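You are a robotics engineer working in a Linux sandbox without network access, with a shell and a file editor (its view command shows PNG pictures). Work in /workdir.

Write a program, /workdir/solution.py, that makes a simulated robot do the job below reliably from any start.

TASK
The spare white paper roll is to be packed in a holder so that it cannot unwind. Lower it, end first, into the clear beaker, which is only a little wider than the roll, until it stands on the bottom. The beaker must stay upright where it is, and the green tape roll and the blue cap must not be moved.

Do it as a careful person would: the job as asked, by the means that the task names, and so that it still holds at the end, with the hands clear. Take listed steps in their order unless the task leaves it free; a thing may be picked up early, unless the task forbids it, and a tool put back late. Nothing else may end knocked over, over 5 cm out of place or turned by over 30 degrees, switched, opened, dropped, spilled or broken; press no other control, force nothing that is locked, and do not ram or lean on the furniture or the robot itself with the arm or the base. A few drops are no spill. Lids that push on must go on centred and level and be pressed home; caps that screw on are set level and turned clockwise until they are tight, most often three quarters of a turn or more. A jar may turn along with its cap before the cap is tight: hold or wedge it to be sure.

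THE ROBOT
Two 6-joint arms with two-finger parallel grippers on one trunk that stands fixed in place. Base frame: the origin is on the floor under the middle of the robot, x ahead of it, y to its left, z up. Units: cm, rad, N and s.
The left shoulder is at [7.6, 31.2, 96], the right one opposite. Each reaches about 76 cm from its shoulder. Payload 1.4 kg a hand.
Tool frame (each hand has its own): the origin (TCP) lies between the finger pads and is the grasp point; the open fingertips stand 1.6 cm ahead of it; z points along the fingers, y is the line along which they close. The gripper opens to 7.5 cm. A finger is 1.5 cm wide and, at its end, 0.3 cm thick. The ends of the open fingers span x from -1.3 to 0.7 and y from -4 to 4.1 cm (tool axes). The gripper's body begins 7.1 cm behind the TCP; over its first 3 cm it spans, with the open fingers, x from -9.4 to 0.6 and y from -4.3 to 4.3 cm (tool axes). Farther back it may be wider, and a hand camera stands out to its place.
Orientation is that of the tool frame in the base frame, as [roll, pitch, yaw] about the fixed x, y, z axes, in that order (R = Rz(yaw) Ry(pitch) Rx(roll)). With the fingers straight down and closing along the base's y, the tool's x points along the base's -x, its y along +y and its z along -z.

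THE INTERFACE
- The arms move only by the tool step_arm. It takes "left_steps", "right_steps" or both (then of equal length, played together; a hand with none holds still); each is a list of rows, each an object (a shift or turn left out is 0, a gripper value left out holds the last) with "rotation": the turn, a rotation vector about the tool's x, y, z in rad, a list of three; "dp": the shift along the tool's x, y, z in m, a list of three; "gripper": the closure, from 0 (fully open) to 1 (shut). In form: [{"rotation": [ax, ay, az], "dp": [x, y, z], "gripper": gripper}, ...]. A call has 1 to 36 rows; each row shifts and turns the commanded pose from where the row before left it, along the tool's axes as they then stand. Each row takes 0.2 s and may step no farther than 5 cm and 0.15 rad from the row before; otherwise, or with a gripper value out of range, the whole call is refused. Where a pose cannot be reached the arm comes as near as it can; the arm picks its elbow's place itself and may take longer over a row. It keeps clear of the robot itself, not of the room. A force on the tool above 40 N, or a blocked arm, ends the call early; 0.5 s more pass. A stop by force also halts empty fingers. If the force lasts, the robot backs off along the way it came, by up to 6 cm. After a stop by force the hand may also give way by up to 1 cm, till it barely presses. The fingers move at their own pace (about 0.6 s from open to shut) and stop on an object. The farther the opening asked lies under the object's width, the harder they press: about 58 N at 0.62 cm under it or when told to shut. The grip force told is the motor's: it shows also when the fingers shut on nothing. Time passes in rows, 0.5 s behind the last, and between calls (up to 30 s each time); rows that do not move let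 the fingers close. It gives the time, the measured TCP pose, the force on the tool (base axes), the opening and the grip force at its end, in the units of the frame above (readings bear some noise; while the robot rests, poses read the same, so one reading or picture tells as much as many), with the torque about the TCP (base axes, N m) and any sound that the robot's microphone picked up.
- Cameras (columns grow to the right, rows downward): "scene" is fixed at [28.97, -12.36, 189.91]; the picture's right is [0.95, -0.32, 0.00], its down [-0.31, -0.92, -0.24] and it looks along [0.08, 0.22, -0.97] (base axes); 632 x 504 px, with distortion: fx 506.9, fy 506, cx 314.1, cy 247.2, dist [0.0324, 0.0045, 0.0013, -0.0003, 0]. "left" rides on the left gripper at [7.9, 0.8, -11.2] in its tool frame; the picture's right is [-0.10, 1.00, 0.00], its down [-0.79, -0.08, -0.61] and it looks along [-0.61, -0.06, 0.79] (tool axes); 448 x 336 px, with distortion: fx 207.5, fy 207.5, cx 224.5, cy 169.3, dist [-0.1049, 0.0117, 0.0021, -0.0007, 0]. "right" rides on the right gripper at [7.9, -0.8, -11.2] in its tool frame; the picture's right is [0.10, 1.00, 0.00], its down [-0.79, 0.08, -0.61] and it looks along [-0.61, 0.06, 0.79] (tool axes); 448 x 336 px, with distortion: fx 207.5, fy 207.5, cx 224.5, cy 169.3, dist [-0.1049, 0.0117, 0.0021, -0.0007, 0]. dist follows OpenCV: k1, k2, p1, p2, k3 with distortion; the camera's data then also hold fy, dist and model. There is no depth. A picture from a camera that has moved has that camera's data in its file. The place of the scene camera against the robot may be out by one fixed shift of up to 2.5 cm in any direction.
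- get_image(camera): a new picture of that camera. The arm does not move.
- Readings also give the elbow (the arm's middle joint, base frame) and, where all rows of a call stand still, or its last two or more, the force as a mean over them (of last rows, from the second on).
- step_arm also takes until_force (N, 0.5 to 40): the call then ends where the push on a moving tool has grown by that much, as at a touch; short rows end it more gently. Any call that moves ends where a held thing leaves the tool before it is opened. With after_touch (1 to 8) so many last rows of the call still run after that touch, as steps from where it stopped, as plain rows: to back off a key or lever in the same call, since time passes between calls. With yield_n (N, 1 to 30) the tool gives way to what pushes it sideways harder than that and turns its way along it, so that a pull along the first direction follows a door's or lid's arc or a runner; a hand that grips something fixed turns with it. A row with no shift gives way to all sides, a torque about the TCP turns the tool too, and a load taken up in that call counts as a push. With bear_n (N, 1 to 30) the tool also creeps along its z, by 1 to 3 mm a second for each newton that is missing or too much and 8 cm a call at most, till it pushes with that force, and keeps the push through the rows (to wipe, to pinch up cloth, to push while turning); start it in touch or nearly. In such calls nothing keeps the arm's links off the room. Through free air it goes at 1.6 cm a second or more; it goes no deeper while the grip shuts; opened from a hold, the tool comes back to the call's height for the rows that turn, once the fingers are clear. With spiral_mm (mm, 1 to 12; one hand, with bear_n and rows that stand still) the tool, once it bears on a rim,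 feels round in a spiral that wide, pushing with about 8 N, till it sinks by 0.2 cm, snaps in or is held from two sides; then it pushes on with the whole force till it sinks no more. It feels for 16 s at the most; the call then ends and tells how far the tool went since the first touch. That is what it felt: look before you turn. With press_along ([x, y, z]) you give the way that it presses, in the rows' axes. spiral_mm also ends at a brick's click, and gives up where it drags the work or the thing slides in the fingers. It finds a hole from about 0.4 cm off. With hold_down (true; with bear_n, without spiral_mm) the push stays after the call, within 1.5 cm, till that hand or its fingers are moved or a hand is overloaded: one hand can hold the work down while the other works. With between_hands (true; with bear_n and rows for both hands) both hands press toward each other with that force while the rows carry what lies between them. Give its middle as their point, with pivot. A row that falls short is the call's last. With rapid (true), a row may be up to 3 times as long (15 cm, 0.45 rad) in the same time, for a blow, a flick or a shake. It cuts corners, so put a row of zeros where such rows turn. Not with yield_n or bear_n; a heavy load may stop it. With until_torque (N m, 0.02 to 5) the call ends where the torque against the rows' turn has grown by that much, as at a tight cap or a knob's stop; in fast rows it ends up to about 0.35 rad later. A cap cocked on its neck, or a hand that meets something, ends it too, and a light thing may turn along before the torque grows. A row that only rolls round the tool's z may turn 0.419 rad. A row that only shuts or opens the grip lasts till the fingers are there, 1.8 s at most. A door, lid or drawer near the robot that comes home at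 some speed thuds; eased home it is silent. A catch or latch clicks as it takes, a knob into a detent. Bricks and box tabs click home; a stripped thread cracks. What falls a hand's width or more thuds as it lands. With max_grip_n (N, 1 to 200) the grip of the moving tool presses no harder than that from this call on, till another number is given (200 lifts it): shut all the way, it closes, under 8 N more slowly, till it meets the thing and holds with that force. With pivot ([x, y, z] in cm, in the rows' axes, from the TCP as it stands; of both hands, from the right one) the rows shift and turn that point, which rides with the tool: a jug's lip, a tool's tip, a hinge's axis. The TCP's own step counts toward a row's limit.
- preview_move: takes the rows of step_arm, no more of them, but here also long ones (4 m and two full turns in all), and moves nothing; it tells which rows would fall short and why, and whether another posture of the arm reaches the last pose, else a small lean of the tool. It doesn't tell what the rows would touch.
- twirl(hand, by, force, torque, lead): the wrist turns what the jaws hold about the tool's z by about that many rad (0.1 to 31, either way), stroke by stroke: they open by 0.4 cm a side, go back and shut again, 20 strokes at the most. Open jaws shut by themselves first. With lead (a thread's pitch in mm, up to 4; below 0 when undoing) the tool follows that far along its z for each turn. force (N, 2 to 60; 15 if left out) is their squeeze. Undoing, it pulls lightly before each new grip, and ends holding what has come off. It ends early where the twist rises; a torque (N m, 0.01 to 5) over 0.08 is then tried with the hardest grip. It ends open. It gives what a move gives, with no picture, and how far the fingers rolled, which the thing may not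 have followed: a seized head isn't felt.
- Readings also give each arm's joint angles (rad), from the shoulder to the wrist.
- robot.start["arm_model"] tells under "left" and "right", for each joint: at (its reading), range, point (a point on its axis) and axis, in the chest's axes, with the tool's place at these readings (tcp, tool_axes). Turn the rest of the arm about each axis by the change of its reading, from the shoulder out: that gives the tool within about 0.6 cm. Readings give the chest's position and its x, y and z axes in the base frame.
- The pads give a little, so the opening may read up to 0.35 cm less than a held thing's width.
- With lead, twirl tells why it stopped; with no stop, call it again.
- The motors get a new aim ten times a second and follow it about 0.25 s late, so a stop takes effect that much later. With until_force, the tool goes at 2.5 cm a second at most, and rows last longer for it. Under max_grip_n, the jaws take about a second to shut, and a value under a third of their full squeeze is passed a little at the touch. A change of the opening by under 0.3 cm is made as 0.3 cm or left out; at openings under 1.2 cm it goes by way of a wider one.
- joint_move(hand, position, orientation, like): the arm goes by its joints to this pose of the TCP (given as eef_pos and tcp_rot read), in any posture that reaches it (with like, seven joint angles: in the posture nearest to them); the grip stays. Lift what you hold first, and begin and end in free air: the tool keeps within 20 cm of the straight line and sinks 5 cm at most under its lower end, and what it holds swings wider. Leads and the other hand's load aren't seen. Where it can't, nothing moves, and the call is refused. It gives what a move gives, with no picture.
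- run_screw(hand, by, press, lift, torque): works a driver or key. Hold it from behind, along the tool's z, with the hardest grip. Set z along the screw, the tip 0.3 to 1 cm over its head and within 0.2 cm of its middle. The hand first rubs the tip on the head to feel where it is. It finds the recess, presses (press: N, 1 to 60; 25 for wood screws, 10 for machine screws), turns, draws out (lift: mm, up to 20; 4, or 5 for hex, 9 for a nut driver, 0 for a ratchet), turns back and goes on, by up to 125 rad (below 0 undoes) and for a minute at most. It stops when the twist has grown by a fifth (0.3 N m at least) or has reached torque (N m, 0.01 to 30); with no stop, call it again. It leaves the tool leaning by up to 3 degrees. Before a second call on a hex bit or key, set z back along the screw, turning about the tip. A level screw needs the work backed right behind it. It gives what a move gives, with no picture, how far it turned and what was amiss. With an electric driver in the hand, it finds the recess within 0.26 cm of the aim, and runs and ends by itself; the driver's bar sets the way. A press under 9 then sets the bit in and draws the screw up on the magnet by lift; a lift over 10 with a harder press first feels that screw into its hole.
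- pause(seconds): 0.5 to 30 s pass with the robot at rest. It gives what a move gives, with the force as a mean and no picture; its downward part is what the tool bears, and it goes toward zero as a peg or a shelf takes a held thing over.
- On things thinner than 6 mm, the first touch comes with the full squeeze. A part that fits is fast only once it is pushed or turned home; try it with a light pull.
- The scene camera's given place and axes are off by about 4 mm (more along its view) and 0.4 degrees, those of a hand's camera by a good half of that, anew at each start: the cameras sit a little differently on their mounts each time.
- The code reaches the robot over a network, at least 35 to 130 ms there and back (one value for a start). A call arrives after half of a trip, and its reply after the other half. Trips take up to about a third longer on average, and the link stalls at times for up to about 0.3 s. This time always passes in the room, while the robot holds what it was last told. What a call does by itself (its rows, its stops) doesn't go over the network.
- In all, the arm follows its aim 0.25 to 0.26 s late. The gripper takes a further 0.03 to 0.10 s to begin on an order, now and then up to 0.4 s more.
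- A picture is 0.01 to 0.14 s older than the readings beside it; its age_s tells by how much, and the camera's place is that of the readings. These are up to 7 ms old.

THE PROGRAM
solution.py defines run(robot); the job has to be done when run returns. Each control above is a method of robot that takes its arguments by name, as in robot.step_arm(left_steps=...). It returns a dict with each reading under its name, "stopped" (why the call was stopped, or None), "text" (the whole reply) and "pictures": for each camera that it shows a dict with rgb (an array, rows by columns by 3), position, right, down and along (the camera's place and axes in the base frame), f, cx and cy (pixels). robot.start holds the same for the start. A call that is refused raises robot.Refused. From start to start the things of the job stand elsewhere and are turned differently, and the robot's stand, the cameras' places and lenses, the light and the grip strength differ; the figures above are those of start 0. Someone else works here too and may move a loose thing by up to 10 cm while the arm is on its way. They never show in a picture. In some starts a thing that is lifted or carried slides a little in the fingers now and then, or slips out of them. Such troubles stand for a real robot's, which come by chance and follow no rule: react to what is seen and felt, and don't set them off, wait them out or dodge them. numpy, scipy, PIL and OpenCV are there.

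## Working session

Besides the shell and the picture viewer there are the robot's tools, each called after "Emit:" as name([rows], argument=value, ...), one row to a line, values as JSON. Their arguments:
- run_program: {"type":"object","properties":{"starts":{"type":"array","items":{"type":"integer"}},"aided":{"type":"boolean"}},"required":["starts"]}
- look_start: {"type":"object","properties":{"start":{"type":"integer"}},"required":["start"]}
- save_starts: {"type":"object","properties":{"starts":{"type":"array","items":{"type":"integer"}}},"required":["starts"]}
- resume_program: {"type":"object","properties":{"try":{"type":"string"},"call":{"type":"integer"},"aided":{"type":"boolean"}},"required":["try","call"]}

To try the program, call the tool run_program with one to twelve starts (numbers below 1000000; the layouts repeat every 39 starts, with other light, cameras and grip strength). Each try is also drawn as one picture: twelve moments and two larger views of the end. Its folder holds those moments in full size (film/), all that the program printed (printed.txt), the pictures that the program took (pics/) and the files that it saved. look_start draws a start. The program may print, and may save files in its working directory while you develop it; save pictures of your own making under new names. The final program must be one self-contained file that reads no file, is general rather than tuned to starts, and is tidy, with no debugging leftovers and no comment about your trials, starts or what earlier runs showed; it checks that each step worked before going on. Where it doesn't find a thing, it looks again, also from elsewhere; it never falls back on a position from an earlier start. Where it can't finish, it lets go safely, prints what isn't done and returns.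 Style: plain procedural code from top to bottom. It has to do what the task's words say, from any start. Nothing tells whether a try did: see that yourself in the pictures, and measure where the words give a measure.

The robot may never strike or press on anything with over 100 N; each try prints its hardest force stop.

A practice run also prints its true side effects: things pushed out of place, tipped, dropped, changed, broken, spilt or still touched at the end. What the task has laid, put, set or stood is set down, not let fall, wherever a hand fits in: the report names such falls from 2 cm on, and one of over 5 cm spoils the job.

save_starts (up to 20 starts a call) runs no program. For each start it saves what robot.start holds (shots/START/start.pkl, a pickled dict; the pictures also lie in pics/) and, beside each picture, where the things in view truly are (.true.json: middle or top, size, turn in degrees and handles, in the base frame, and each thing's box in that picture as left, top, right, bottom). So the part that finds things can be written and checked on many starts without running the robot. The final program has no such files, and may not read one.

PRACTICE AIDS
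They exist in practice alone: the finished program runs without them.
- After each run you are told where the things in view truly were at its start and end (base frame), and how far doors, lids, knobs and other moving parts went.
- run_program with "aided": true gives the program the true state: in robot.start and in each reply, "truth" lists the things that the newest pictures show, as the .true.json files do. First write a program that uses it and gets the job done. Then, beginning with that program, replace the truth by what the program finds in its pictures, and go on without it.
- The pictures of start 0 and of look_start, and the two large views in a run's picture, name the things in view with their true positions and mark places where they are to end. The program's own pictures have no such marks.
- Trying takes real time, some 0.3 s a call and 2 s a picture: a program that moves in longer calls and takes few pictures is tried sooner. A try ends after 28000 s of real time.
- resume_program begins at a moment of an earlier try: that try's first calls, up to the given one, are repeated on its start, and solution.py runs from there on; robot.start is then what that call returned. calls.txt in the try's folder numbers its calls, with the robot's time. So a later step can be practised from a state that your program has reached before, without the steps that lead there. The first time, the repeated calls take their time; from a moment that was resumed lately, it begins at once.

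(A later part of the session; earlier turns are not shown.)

View /workdir/runs/015_start20/film.png

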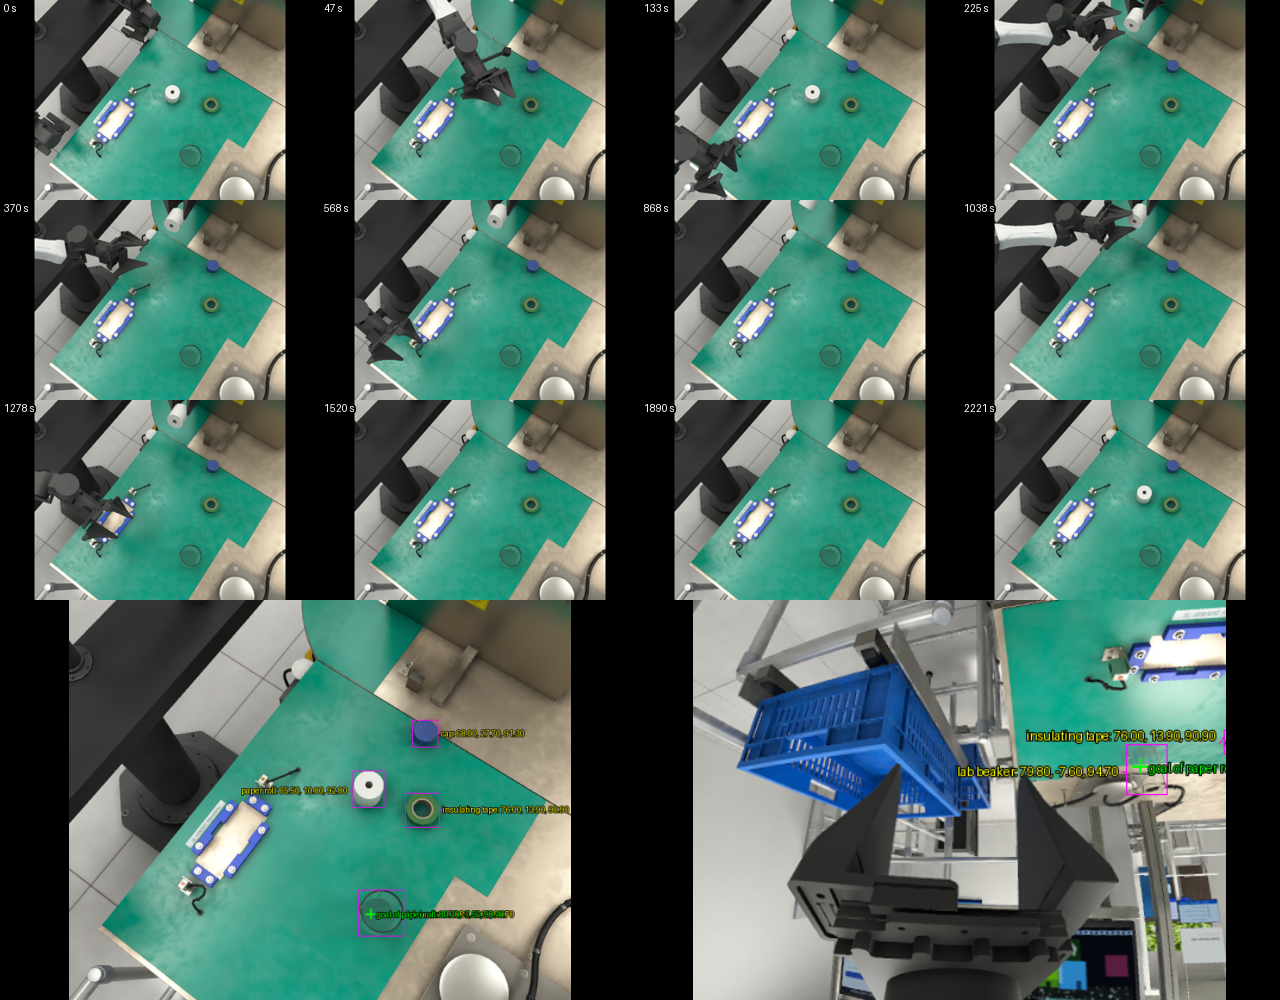

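```bash
cd /workdir; ls; ls dev; wc -l dev/core.py dev/wrap.py; sed -n 1,330p dev/core.py
```

```text
dev
pics
runs
shots
solution.py
start0
b.png
build.sh
core.py
core_v1.py
core_v2.py
crops.py
e1.py
e2.py
e3.py
e4.py
e5.py
e6.py
e7.py
f1.py
f2.py
f3.py
f4.py
geo.py
ho.py
j1.py
k2.py
k3.py
k4.py
kin.py
lib.py
m.png
m2.png
mont.py
q1.py
q2.py
q3.py
q4.py
q5.py
q6.py
q7.py
q8.py
q9.py
r.png
rep.sh
show.py
t_hand.py
t_scene.py
t_view.py
vis.py
wrap.py
wrap_v1.py
wrap_v2.py
  838 dev/core.py
   82 dev/wrap.py
  920 total
"""Lower the paper roll, end first, into the beaker.

Lengths are in cm, the hand's pitch (below level) in degrees, joint angles in rad.
"""
import cv2
import numpy as np
from scipy.optimize import least_squares
from scipy.spatial.transform import Rotation

UP = np.array([0.0, 0.0, 1.0])

# The things of the job.
BENCH_Z = 90.0
ROLL_R, ROLL_H = 2.75, 5.7
RIM_R, WALL_R, RIM_Z, FLOOR_Z = 3.42, 3.45, BENCH_Z + 9.5, BENCH_Z + 0.4

# The arm: link lengths, joint limits and the angle by which friction holds each joint back.
UPPER_ARM, FOREARM, WRIST, ELBOW_STRAIGHT = 26.4, 25.22, 7.4, 0.2402
WRIST_TO_TCP = np.array([4.4, 0.0, 16.63])
LOWEST = np.array([-2.0, -1.53, 0.3, -1.53, -1.53, -2.05])
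HIGHEST = np.array([2.0, 2.05, 3.05, 1.53, 1.53, 2.05])
FRICTION = np.array([5, 11, 5.5, 5, 4, 5]) / 1000
CLOSE_ENOUGH = np.array([1.5, 1.2, 2, 3, 5, 8]) / 1000
SWING_PLAY = 0.0027
# How far the true joint angles and the arm's root tend to lie from what is read.
ERROR_SPREAD = np.array([0.01, 0.015, 0.025, 0.07, 0.06, 0.06, 3, 2, 1])

# The hand, in the tool frame: the fingertips' corner, an open finger's outline, and balls round its parts.
TIP = np.array([0.55, 0.0, 1.6])
FINGER_EDGES = [[(0.55, 4.13, 1.4), (0.83, 4.34, -1.2), (1.02, 4.85, -3.0), (1.18, 5.33, -4.6)],
                [(-0.94, 3.75, 1.2), (-3.2, 3.75, -2.0)]]
FINGER_UNDERSIDE = np.array([TIP, (0.8, 0.0, -0.8)])
HAND_BALLS = np.array([(0, y * s, z, r) for s in (-1, 1) for y, z, r in
                       ((3.9, 1, 0.8), (4.2, -2, 1.3), (4.8, -5.5, 1.6), (2, -8, 1.5))]
                      + [(5, 0, -14, 2), (-4.4, 0, -19, 4), (8.3, 0, -12, 2.2)])

# The fingers don't fit into the beaker beside the roll, so they hold it by its very end and stop just over the rim.
END_GRIP, RIM_GAP = 1.2, 0.1
CARRYING_GRIPS = [(50, 2.5, 0.2), (45, 2.5, 0.2), (41, 2.2, 0.2), (37, 1.7, 0.2), (32, 1.7, 0.2), (26, 1.5, 0.2)]
CLEAR_Z = RIM_Z + 3
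BLURS = (2.2, 1.2, 0.6)


def unit(v):
    return v / np.linalg.norm(v, axis=-1, keepdims=True)


def turn(axis, degrees):
    return Rotation.from_rotvec(axis * np.radians(degrees)).as_matrix()


def basis(axis, forward):
    """Columns: forward (made square to the axis), left and the axis."""
    left = unit(np.cross(axis, forward))
    return np.column_stack([np.cross(left, axis), left, axis])


# ---------------------------------------------------------------- pictures

def make_view(picture):
    rgb = picture["rgb"].astype(np.float32)
    return {"images": {blur: cv2.GaussianBlur(rgb, (0, 0), blur) for blur in BLURS},
            "clear": np.ones(rgb.shape[:2], np.float32),
            "position": np.array(picture["position"], float),
            "axes": np.array([picture["right"], picture["down"], picture["along"]], float),
            "focal": np.array([picture["f"], picture.get("fy", picture["f"])]),
            "centre": np.array([picture["cx"], picture["cy"]]),
            "dist": [float(k) for k in picture.get("dist", np.zeros(5))]}


def project(view, points):
    p = ((points - view["position"]) @ view["axes"].T).astype(np.float32)
    depth = np.maximum(p[..., 2], 0.1)
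    x, y = np.clip(p[..., 0] / depth, -3, 3), np.clip(p[..., 1] / depth, -3, 3)
    k1, k2, p1, p2, k3 = view["dist"]
    r2 = x * x + y * y
    k = 1 + r2 * (k1 + r2 * (k2 + r2 * k3))
    u = x * k + 2 * p1 * x * y + p2 * (r2 + 2 * x * x)
    v = y * k + p1 * (r2 + 2 * y * y) + 2 * p2 * x * y
    return (np.stack([u, v], -1) * view["focal"] + view["centre"]).astype(np.float32)


def colours(view, blur, pixels):
    return cv2.remap(view["images"][blur], pixels, None, cv2.INTER_LINEAR, borderMode=cv2.BORDER_REPLICATE)


def across(view, blur, lines, reach):
    """The colours on and to either side of each piece of the lines, and whether that piece is in sight."""
    pixels = project(view, lines)
    middle, along = (pixels[:, 1:] + pixels[:, :-1]) / 2, pixels[:, 1:] - pixels[:, :-1]
    normal = along[..., ::-1] * np.float32([reach, -reach]) / (np.linalg.norm(along, axis=-1, keepdims=True) + 1e-6)
    seen = cv2.remap(view["clear"], middle, None, cv2.INTER_LINEAR)
    return [colours(view, blur, spot) for spot in (middle - normal, middle, middle + normal)], seen


def strength(contrast):
    return np.log1p(np.maximum(contrast, 0) / 8)


def difference(a, b):
    return np.sqrt(((a - b) ** 2).mean(-1))


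def edge(view, blur, lines):
    """How well each line runs along an edge of the picture."""
    (a, _, b), seen = across(view, blur, lines, blur + 0.3)
    return (strength(difference(a, b)) * seen).mean(1)


def facing_camera(view, centres, axes):
    """Directions toward and across the line of sight, square to each axis, and the camera's rise and distance."""
    to_camera = view["position"] - centres
    rise = (to_camera * axes).sum(-1, keepdims=True)
    flat = to_camera - rise * axes + 1e-6
    return unit(flat), np.cross(axes, unit(flat)), rise, np.linalg.norm(flat, axis=-1, keepdims=True)


def ring(centres, near, side, radius, angles):
    angles = angles[..., None]
    return centres[:, None] + radius * (np.cos(angles) * near[:, None] + np.sin(angles) * side[:, None])


def roll_score(view, blur, centres, axes):
    """How much the picture looks like the roll at each of these poses."""
    near, side, rise, away = facing_camera(view, centres, axes)
    axes = np.where(rise < 0, -axes, axes)
    top, foot = centres + axes * ROLL_H / 2, centres - axes * ROLL_H / 2
    half, t = np.arccos(np.minimum(ROLL_R / away, 0.999)), np.linspace(-1, 1, 17)
    top_near, foot_near = (ring(end, near, side, ROLL_R, half * t) for end in (top, foot))
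    top_far = ring(top, near, side, ROLL_R, np.pi + (np.pi - half) * t)
    s = np.linspace(0, 1, 17)[:, None]
    sides = [top_near[:, k, None] * s + foot_near[:, k, None] * (1 - s) for k in (0, -1)]
    facing = np.sin(np.arctan2(np.abs(rise) - ROLL_H / 2, away))[:, 0]
    face, wall = np.clip(facing / 0.1, 0, 1), np.clip((1 - facing ** 2) / 0.3, 0.1, 1)
    outline = (edge(view, blur, top_near) + face * edge(view, blur, top_far) + edge(view, blur, foot_near)
               + wall * sum(edge(view, blur, line) for line in sides)) / (2 + face + 2 * wall)

    # Its wall is plain and pale.
    s = np.linspace(0.15, 0.85, 7)[:, None, None]
    grid = top_near[:, None, 3:-3:2] * s + foot_near[:, None, 3:-3:2] * (1 - s)
    c = colours(view, blur, project(view, grid.reshape(len(centres), -1, 3))).reshape(grid.shape)
    rough = strength(difference(2 * c[:, 1:-1], c[:, 2:] + c[:, :-2]) - 6).mean((1, 2))
    tint = (1 - c.min(-1) / (c.max(-1) + 10)).mean((1, 2))

    # Its end is white round a dark core.
    angles = np.linspace(0, 2 * np.pi, 10, endpoint=False)[None]
    paper = colours(view, blur, project(view, ring(top, near, side, 1.8, angles))).min((1, 2))
    core = colours(view, blur, project(view, top[:, None])).mean((1, 2))
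    hole = np.clip(1 - core / (paper + 10), 0, 0.6) * np.clip(facing / 0.4, 0, 1)
    return outline + 1.5 * hole - wall * (0.6 * rough + 2 * np.maximum(tint - 0.35, 0))


def beaker_score(view, blur, centres, axes):
    """How much the picture looks like the beaker with its rim, a dark line, at each of these poses."""
    near, side, rise, away = facing_camera(view, centres, axes)
    rim = ring(centres, near, side, RIM_R, np.linspace(-np.pi, np.pi, 49)[None])
    (a, on, b), seen = across(view, blur, rim, 1.2 + 1.3 * blur)
    dark = np.minimum(a.mean(-1), b.mean(-1)) - on.mean(-1)
    line = strength(dark) + 0.5 * strength(np.minimum(difference(a, on), difference(b, on)))
    ends = ring(centres, near, side, WALL_R, np.arccos(np.minimum(WALL_R / away, 0.999)) * [-1, 1])
    down = np.linspace(0.8, 8.5, 17)[:, None] * axes[:, None]
    wall = np.clip((0.7 - np.sin(np.arctan2(rise, away))[:, 0] ** 2) / 0.4, 0, 1)
    return ((line * seen + 0.5 * (1 - seen)).mean(1)
            + 0.25 * wall * sum(edge(view, blur, ends[:, k, None] - down) for k in (0, 1)))


def best_fit(score, spread, tries):
    """The numbers within about +-spread that score best, found on ever sharper pictures, and their score."""
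    rng = np.random.default_rng(0)
    spread = np.array(spread, float)

    def rated(blur, x):
        return score(blur, x) - 0.05 * ((x / spread) ** 2).sum(1) - (np.abs(x) > 1.3 * spread).any(1)

    x = rng.uniform(-1, 1, (tries, len(spread))) * spread
    for blur, size, rounds in zip(BLURS, (200, 120, 60), (12, 18, 25)):
        s = np.concatenate([rated(blur, part) for part in np.array_split(x, len(x) // 2000 + 1)])
        keep = np.argsort(-s)[:size]
        x, s = x[keep], s[keep]
        for _ in range(rounds):
            lead = np.argsort(-s)[rng.integers(size // 3, size=size)]
            a, b = rng.integers(size, size=(2, size))
            trial = (x + rng.uniform(0, 0.8, (size, 1)) * (x[lead] - x) + rng.uniform(0.1, 0.7, (size, 1)) * (x[a] - x[b])
                     + rng.normal(0, 0.004 * blur, x.shape) * spread)
            t = rated(blur, trial)
            x[t > s], s[t > s] = trial[t > s], t[t > s]
    return x[s.argmax()], s.max()


def fit_pose(score, view, centre, axis, shift, lean, tries=5000):
    """The centre, axis and score of the best fit near the given pose."""
    leans = basis(axis, UP + [0.01, 0.0, 0.0]).T[:2]

    def poses(x):
        return centre + x[:, :3], unit(axis + x[:, 3:] @ leans)

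    spread = [*np.broadcast_to(shift, 3), *np.broadcast_to(lean, 2)]
    x, best = best_fit(lambda blur, x: score(view, blur, *poses(x)), spread, tries)
    centres, axes = poses(x[None])
    return centres[0], axes[0], best


def scan_bench(kind, view, doubt):
    """The centre, axis and score of the best fit anywhere on the bench, for a camera placed with this much doubt."""
    x, y = np.meshgrid(np.arange(35, 95, kind["step"]), np.arange(-40, 56, kind["step"]))
    spots = np.column_stack([x.ravel(), y.ravel(), np.full(x.size, kind["z"])])
    parts = np.array_split(spots, len(spots) // 2000 + 1)
    s = np.array([np.concatenate([kind["score"](view, BLURS[1], part, np.tile(axis, (len(part), 1))) for part in parts])
                  for axis in kind["axes"]])
    fits = []
    for _ in range(4):
        k, i = np.unravel_index(s.argmax(), s.shape)
        s[:, np.linalg.norm(spots - spots[i], axis=1) < 4] = -np.inf
        lean = [0.05 * doubt, 0.05 * doubt + 0.3 * (len(kind["axes"]) > 1)]
        fits.append(fit_pose(kind["score"], view, spots[i], kind["axes"][k], np.add([0.8, 0.8, 0], doubt), lean, 1000))
    return max(fits, key=lambda fit: fit[2])


def clutter(view, spots):
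    """How far from plain the bench looks within 4 cm of these spots."""
    disc = [(x, y, 0) for x in np.linspace(-4, 4, 15) for y in np.linspace(-4, 4, 15) if np.hypot(x, y) <= 4]
    c = colours(view, BLURS[1], project(view, np.array(spots)[:, None] * [1, 1, 0] + (BENCH_Z + 1) * UP + disc))
    return difference(c, np.median(c, axis=1, keepdims=True)).max() / (np.median(c) + 20)


def hide_roll(view, centre, axis):
    """Take what the roll covers out of sight."""
    forward, left, _ = basis(axis, view["axes"][0]).T
    ends = centre + np.outer([-0.5, 0.5], axis * ROLL_H)
    points = ring(ends, forward[None], left[None], ROLL_R, np.linspace(0, 2 * np.pi, 40)[None])
    cv2.fillConvexPoly(view["clear"], cv2.convexHull(project(view, points).reshape(-1, 2).round().astype(np.int32)), 0)
    view["clear"] = cv2.erode(view["clear"], np.ones((5, 5)))


# ---------------------------------------------------------------- the arm

def forward_kinematics(q):
    """The tool's position, from the arm's root, and its axes."""
    fore, hand = q[1] + q[2] - ELBOW_STRAIGHT, q[1] + q[2] + q[3]
    out = 2 + UPPER_ARM * np.sin(q[1]) + FOREARM * np.sin(fore) + WRIST * np.sin(hand)
    up = UPPER_ARM * np.cos(q[1]) + FOREARM * np.cos(fore) + WRIST * np.cos(hand)
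    axes = (Rotation.from_euler("ZY", [q[0], hand]) * Rotation.from_euler("XZ", [-q[4], q[5]])).as_matrix()
    return [out * np.cos(q[0]), out * np.sin(q[0]), up] + axes @ WRIST_TO_TCP, axes


def inverse_kinematics(position, axes):
    """The joint angles for such a pose; out of reach, the elbow comes out straight."""
    wrist = position - axes @ WRIST_TO_TCP
    swing = np.arctan2(wrist[1], wrist[0])
    local = Rotation.from_euler("z", -swing).as_matrix() @ axes
    hand = np.pi / 2 + np.arctan2(-local[2, 2], local[0, 2])
    under = np.array([np.cos(hand), 0, -np.sin(hand)])
    out, up = np.hypot(wrist[0], wrist[1]) - 2 - WRIST * np.sin(hand), wrist[2] - WRIST * np.cos(hand)
    bend = np.arccos(np.clip((out ** 2 + up ** 2 - UPPER_ARM ** 2 - FOREARM ** 2) / (2 * UPPER_ARM * FOREARM), -1, 1))
    shoulder = np.arctan2(out, up) - np.arctan2(FOREARM * np.sin(bend), UPPER_ARM + FOREARM * np.cos(bend))
    elbow = bend + ELBOW_STRAIGHT
    return np.array([swing, shoulder, elbow, hand - shoulder - elbow, np.arcsin(np.clip(local[1, 2], -1, 1)),
                     np.arctan2(-under @ local[:, 1], under @ local[:, 0])])


def pose_at(arm, q):
    """The tool's true pose at these joint readings."""
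    position, axes = forward_kinematics(q + arm["errors"][:6])
    return arm["root"] + arm["errors"][6:] + position, axes


def joints_for(arm, position, axes):
    return inverse_kinematics(position - arm["root"] - arm["errors"][6:], axes) - arm["errors"][:6]


def joint_room(arm, position, axes):
    q = joints_for(arm, position, axes)
    return min((q - LOWEST).min(), (HIGHEST - q).min())


def reachable(arm, position, axes):
    return joint_room(arm, position, axes) > 0.08


def outward(arm, point):
    return unit((point - arm["root"] - arm["errors"][6:]) * [1, 1, 0])


def reading(arm, name):
    return np.array(arm["reply"][f"{arm['name']}_{name}"], float)


def joints(arm):
    r, side = reading(arm, "joint angles"), arm["side"]
    return np.array([arm["slack"] - side * r[0], r[1], r[3], r[4], side * (r[5] - np.pi / 2), -side * r[6]])


def tool_pose(arm):
    return pose_at(arm, joints(arm))


def to_tool(arm, centre, axis):
    position, axes = tool_pose(arm)
    return axes.T @ (centre - position), axes.T @ axis


def from_tool(arm, centre, axis):
    position, axes = tool_pose(arm)
    return position + axes @ centre, axes @ axis


def lowest_point(arm, position, axes):
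    """The height of the lowest part of the hand or of the roll in it."""
    balls = np.vstack([HAND_BALLS, [*arm["held"][0], 3.5]]) if arm["held"] else HAND_BALLS
    return position[2] + (balls[:, :3] @ axes[2] - balls[:, 3]).min()


def play(arm, rows):
    for first in range(0, len(rows), 36):
        before = joints(arm)[0]
        arm["reply"] = arm["robot"].step_arm(**{arm["name"] + "_steps": rows[first:first + 36]})
        arm["slack"] = np.clip(arm["slack"] + before - joints(arm)[0], -SWING_PLAY, SWING_PLAY)
        if arm["reply"]["stopped"]:
            arm["aim"] = joints(arm)
            raise RuntimeError(f"the {arm['name']} arm was stopped: {arm['reply']['stopped']}")


def move_joints(arm, goal):
    """Go smoothly to these joint angles, aiming past them by the present sag and by each joint's friction."""
    way = np.sign(goal - joints(arm)) * (np.abs(goal - joints(arm)) > CLOSE_ENOUGH)
    aim = np.clip(np.where(way, goal + arm["sag"] + way * FRICTION, arm["aim"]), LOWEST, HIGHEST)
    change = aim - arm["aim"]
    size = np.abs(change) @ [42, 36, 26, 18, 18, 18]
    t = np.linspace(0, 1, 3 + int(max(np.sqrt(size), 0.6 * size)))
    path = [forward_kinematics(arm["aim"] + change * share) for share in t * t * (3 - 2 * t)]
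```

```bash
cd /workdir; sed -n 330,600p dev/core.py
```

```text
    path = [forward_kinematics(arm["aim"] + change * share) for share in t * t * (3 - 2 * t)]
    rows = [{"dp": (a.T @ (q - p) / 100).tolist(), "rotation": Rotation.from_matrix(a.T @ b).as_rotvec().tolist()}
            for (p, a), (q, b) in zip(path, path[1:])]
    arm["aim"] = aim
    play(arm, rows)
    missed = aim - way * FRICTION - arm["sag"] - joints(arm)
    # A nearly straight elbow hardly moves the tool, so its misses say nothing about the sag.
    missed -= np.clip((0.9 - goal[2]) / 0.3, 0, 1) * missed[2] * np.array([0, -0.49, 1, -0.51, 0, 0])
    arm["sag"] = np.clip(arm["sag"] + 0.6 * np.abs(way) * missed, -0.06, 0.06)


def move(arm, position, axes):
    move_joints(arm, joints_for(arm, position, axes))


def travel(arm, position, axes):
    """Go a long way, keeping well over the things on the bench."""
    middle = (joints(arm) + joints_for(arm, position, axes)) / 2
    while lowest_point(arm, *pose_at(arm, middle)) < CLEAR_Z + 3:
        middle[1] -= 0.02
    move_joints(arm, middle)
    move(arm, position, axes)


def settle(arm, position, axes, within):
    """Move, and correct until the hand is there; give up soon if something holds it off."""
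    for allowed in (np.inf, 1.2, 0.8, 0.6, 0.5, 0.35):
        move(arm, position, axes)
        missed = (np.abs(tool_pose(arm)[0] - position) - within).max()
        if missed < 0:
            return
        if missed > allowed:
            raise RuntimeError(f"the {arm['name']} hand doesn't get to its place")


def rise_clear(arm):
    """Raise the arm at its shoulder until the hand and its load are over the things on the bench."""
    q = joints(arm)
    while lowest_point(arm, *pose_at(arm, q)) < CLEAR_Z:
        q[1] -= 0.01
    move_joints(arm, q)


def set_opening(arm, width):
    play(arm, [{"gripper": float(np.clip(1 - width / 7.5, 0, 1))}, {}])


def hand_axes(axis, forward, pitch):
    """The tool's axes when it points forward, pitched down from the plane square to the axis."""
    return basis(axis, forward) @ turn(np.array([0.0, 1.0, 0.0]), 90 + pitch)


def rest(arm):
    out = np.array([28, 10 * arm["side"], 0])
    travel(arm, arm["root"] + out + 18 * UP, hand_axes(UP, unit(out), 55))


def take_aim(arm):
    """Make the arm's aim known, by sending it to where it is."""
    position, angles = reading(arm, "eef_pos"), reading(arm, "tcp_rot")
    arm["reply"] = arm["robot"].joint_move(hand=arm["name"], position=position.tolist(), orientation=angles.tolist(),
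                                           like=reading(arm, "joint angles").tolist())
    arm["aim"] = inverse_kinematics(position - arm["root"], Rotation.from_euler("xyz", angles).as_matrix())
    arm["sag"] = np.zeros(6)


def wake(robot, name, side):
    """Raise an arm clear of the bench and return what is known about it."""
    arm = {"robot": robot, "name": name, "side": side, "root": np.array([6.0, 30.0 * side, 96.0]),
           "reply": robot.start, "errors": np.zeros(9), "sightings": [], "slack": 0.0, "held": None}
    position, axes = tool_pose(arm)
    view = make_view(robot.start["pictures"][name])
    arm["camera"] = axes.T @ (view["position"] - position), view["axes"] @ axes
    rise = max(100.5 - position[2], 0)
    count = int(rise / 2.5) + 1
    play(arm, [{"dp": (axes.T @ UP * rise / count / 100).tolist(), "gripper": 0}] * count)
    take_aim(arm)
    move(arm, position * [1, 1, 0] + 113 * UP, hand_axes(UP, outward(arm, position), 60))
    rest(arm)
    calibrate_camera(arm)
    return arm


# ---------------------------------------------------------------- looking

def scene_view(robot):
    return make_view(robot.get_image(camera="scene")["pictures"]["scene"])


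def hand_view(arm, picture=None):
    """A picture from the hand's camera, placed in the tool frame."""
    view = make_view(picture or arm["robot"].get_image(camera=arm["name"])["pictures"][arm["name"]])
    view["position"], view["axes"] = arm["camera"]
    return view


def calibrate_camera(arm):
    """Find where the camera sits on its mount from the outline of the open fingers."""
    views = [hand_view(arm, arm["robot"].start["pictures"][arm["name"]]), hand_view(arm)]
    lines = np.array([[np.interp(np.linspace(0, len(corners) - 1, 25), range(len(corners)), k)
                       for k in np.transpose(corners)] for corners in FINGER_EDGES]).transpose(0, 2, 1)
    lines = np.concatenate([lines, lines * [1, -1, 1]])

    def score(blur, x):
        return np.mean([edge(view, blur, line - x[:, None]) for view in views for line in lines], 0)

    arm["camera"] = arm["camera"][0] + best_fit(score, [0.7, 0.7, 0.7], 1000)[0], arm["camera"][1]


def calibrate_arm(arm):
    """Find the arm's errors and the things' places that agree best with all that its camera has seen."""
    things = list({thing["name"]: thing for thing, *_ in arm["sightings"]}.values())
    spread = np.concatenate([ERROR_SPREAD, np.repeat([thing["doubt"] for thing in things], 2)])

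    def misfit(x):
        arm["errors"], parts = x[:9], [x / spread]
        for thing, shift in zip(things, x[9:].reshape(-1, 2)):
            thing["centre"] = thing["found"] + [*shift, 0]
        for thing, q, centre, axis in arm["sightings"]:
            position, axes = pose_at(arm, q)
            off, ray = axes.T @ (thing["centre"] - position) - centre, centre - arm["camera"][0]
            distance, along = np.linalg.norm(ray), off @ unit(ray)
            parts += [np.arcsinh(part) for part in ((off - along * unit(ray)) / (0.06 + 0.003 * distance),
                                                    [along / (0.0006 * distance ** 2)], (axes @ axis)[:2] / 0.02)]
        return np.concatenate(parts)

    misfit(least_squares(misfit, np.concatenate([arm["errors"], np.zeros(2 * len(things))]), x_scale="jac").x)


def grips_roll(arm):
    return 4.8 < reading(arm, "gripper_width") < 5.8


def check_held(arm):
    """Measure how the roll lies in the fingers; return the view, with the roll hidden."""
    if not grips_roll(arm):
        raise RuntimeError("the roll isn't in the fingers")
    view = hand_view(arm)
    centre, axis, score = fit_pose(roll_score, view, arm["held"][0] * [1, 0, 1], unit(arm["held"][1] * [1, 0, 1]),
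                                   [1.2, 0.1, 1.2], [0.2, 0.015])
    if score < 0.4:
        raise RuntimeError("the roll can't be seen in the fingers")
    arm["held"] = centre, axis
    hide_roll(view, centre, axis)
    return view


def sight(arm, thing, shift, least):
    """Look for a thing near its place, and say whether it is there. One that stands calibrates the arm."""
    view = check_held(arm) if arm["held"] else hand_view(arm)
    expected = to_tool(arm, thing["centre"], thing["axis"])
    lean = 0.03 * shift + (0 if thing["stands"] else 0.06)
    centre, axis, score = fit_pose(thing["score"], view, *expected, shift, lean, int(4000 * (1 + shift)))
    if score < least or np.abs(centre - expected[0]).max() > 1.27 * shift:
        return False
    if thing["stands"]:
        arm["sightings"].append((thing, joints(arm), centre, axis))
        calibrate_arm(arm)
    else:
        thing["centre"], axis = from_tool(arm, centre, axis)
        thing["axis"] = unit(2 * thing["axis"] + axis)
    return True


def viewing_pose(arm, target, spin, nearest=20):
    """The nearest pose, with the wrist turned by spin, whose camera sees the target from well above."""
    place, camera_axes = arm["camera"]
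    ray = unit(np.array([-0.5 * np.sign(spin), -0.4, 1])) @ camera_axes
    for distance in range(nearest, 60, 2):
        for pitch in range(55, 0, -5):
            position = target
            for _ in range(4):
                axes = hand_axes(UP, outward(arm, position), pitch) @ turn(UP, spin)
                position = target - axes @ (place + distance * ray)
            if (joint_room(arm, position, axes) > 0.25 and lowest_point(arm, position, axes) > CLEAR_Z + 1
                    and 0.45 < -axes[2] @ ray < 0.8):
                return position, axes
    raise RuntimeError("there is no place to look from")


def survey(arm, thing):
    """Look at a thing from one side after another until it has been seen twice."""
    seen = 0
    for spin in (70, -70, 40, -40):
        travel(arm, *viewing_pose(arm, thing["centre"], spin))
        seen += sight(arm, thing, 2.5 if seen else 5, thing["plain_to_hand"])
        if seen == 2:
            return
    raise RuntimeError(f"the {thing['name']} isn't where it was expected")


def overview(arm, spin):
    """A picture of the whole bench from a hand's camera, placed in the base frame."""
    travel(arm, *viewing_pose(arm, np.array([62.0, 8.0 + 12 * arm["side"], BENCH_Z]), spin, 36))
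    view = hand_view(arm)
    position, axes = tool_pose(arm)
    view["position"], view["axes"] = position + axes @ view["position"], view["axes"] @ axes.T
    rest(arm)
    return view


def locate(arms, kinds):
    """Find a thing on the bench: with the scene camera, failing that with each hand's camera from two sides."""
    for arm, spin in [(None, 0)] * 2 + [(arm, spin) for spin in (80, -80) for arm in arms]:
        view = overview(arm, spin) if arm else scene_view(arms[0]["robot"])
        for kind in kinds:
            centre, axis, score = scan_bench(kind, view, 2 if arm else 0.01)
            if score > kind["plain"]:
                centre[2] = kind["z"]
                return {**kind, "found": centre, "centre": centre, "doubt": 3 if arm else kind["doubt"],
                        "axis": UP if kind["stands"] else unit(axis * [1, 1, 0])}
    raise RuntimeError(f"the {kinds[0]['name']} can't be found")


BEAKER = {"name": "beaker", "score": beaker_score, "z": RIM_Z, "axes": [UP], "stands": True,
          "step": 0.4, "plain": 1.03, "plain_to_hand": 1.2, "doubt": 0.5}
STANDING_ROLL = {"name": "roll", "score": roll_score, "z": BENCH_Z + ROLL_H / 2, "axes": [UP], "stands": True,
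                 "step": 0.7, "plain": 2.2, "plain_to_hand": 1.8, "doubt": 3}
LYING_ROLL = {**STANDING_ROLL, "z": BENCH_Z + ROLL_R, "axes": [turn(UP, yaw)[0] for yaw in range(0, 180, 20)],
              "stands": False, "plain": 1.9, "plain_to_hand": 1.4}


# ---------------------------------------------------------------- planning
# A grip is a pitch, the fingertips' depth past the roll's end, and how far they go past its axis.

def grip_pose(centre, axis, forward, grip):
    """The tool's pose for a grip on the end of the roll that the axis points to."""
    pitch, depth, past = grip
    axes = hand_axes(axis, forward, pitch)
    return centre + (ROLL_H / 2 - depth) * axis + past * basis(axis, forward)[:, 0] - axes @ TIP, axes


def grip_depth(held):
    return ROLL_H / 2 - (TIP - held[0]) @ held[1]


def grip_pitch(held):
    return np.degrees(np.arctan2(-held[1][2], -held[1][0]))


def planned_hold(grip):
    """The roll's centre and axis in the tool frame with this grip."""
    position, axes = grip_pose(np.zeros(3), UP, np.array([1.0, 0.0, 0.0]), grip)
    return -axes.T @ position, axes.T @ UP


def lowering_pose(arm, held, rim, gap):
    """The tool's pose with the fingers this far over the rim and the roll as true as the reach allows; or None."""
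    forward = outward(arm, rim)
    options = [(tilt, back) for tilt in range(-3, 15) for back in (0, 0.15, 0.3)]
    for tilt, back in sorted(options, key=lambda option: abs(option[0]) + 25 * option[1]):
        axis = turn(np.cross(UP, forward), -tilt) @ UP
        axes = basis(axis, forward) @ basis(held[1], UP).T
        foot = axes @ held[0] - ROLL_H / 2 * axis
        height = gap - (FINGER_UNDERSIDE @ axes[2]).min()
        ahead = max(-height - foot[2], 0) * np.tan(np.radians(tilt)) - back
        position = rim + ahead * forward - foot * [1, 1, 0] + height * UP
        if abs(ahead) < 0.31 and reachable(arm, position, axes) and lowest_point(arm, position, axes) > BENCH_Z:
            return position, axes
    return None


def can_lower(arm, held, rim):
    """Whether the arm gets the roll, held like this, over the beaker and well down into it."""
    return (grip_depth(held) < END_GRIP + 0.35 and grip_pitch(held) < 60
            and all(lowering_pose(arm, held, rim, gap) for gap in (6, 1.5)))


def lowering_grips(arm, rim):
    """The grips with which the arm can lower the roll into the beaker, steepest first."""
    grips = []
```

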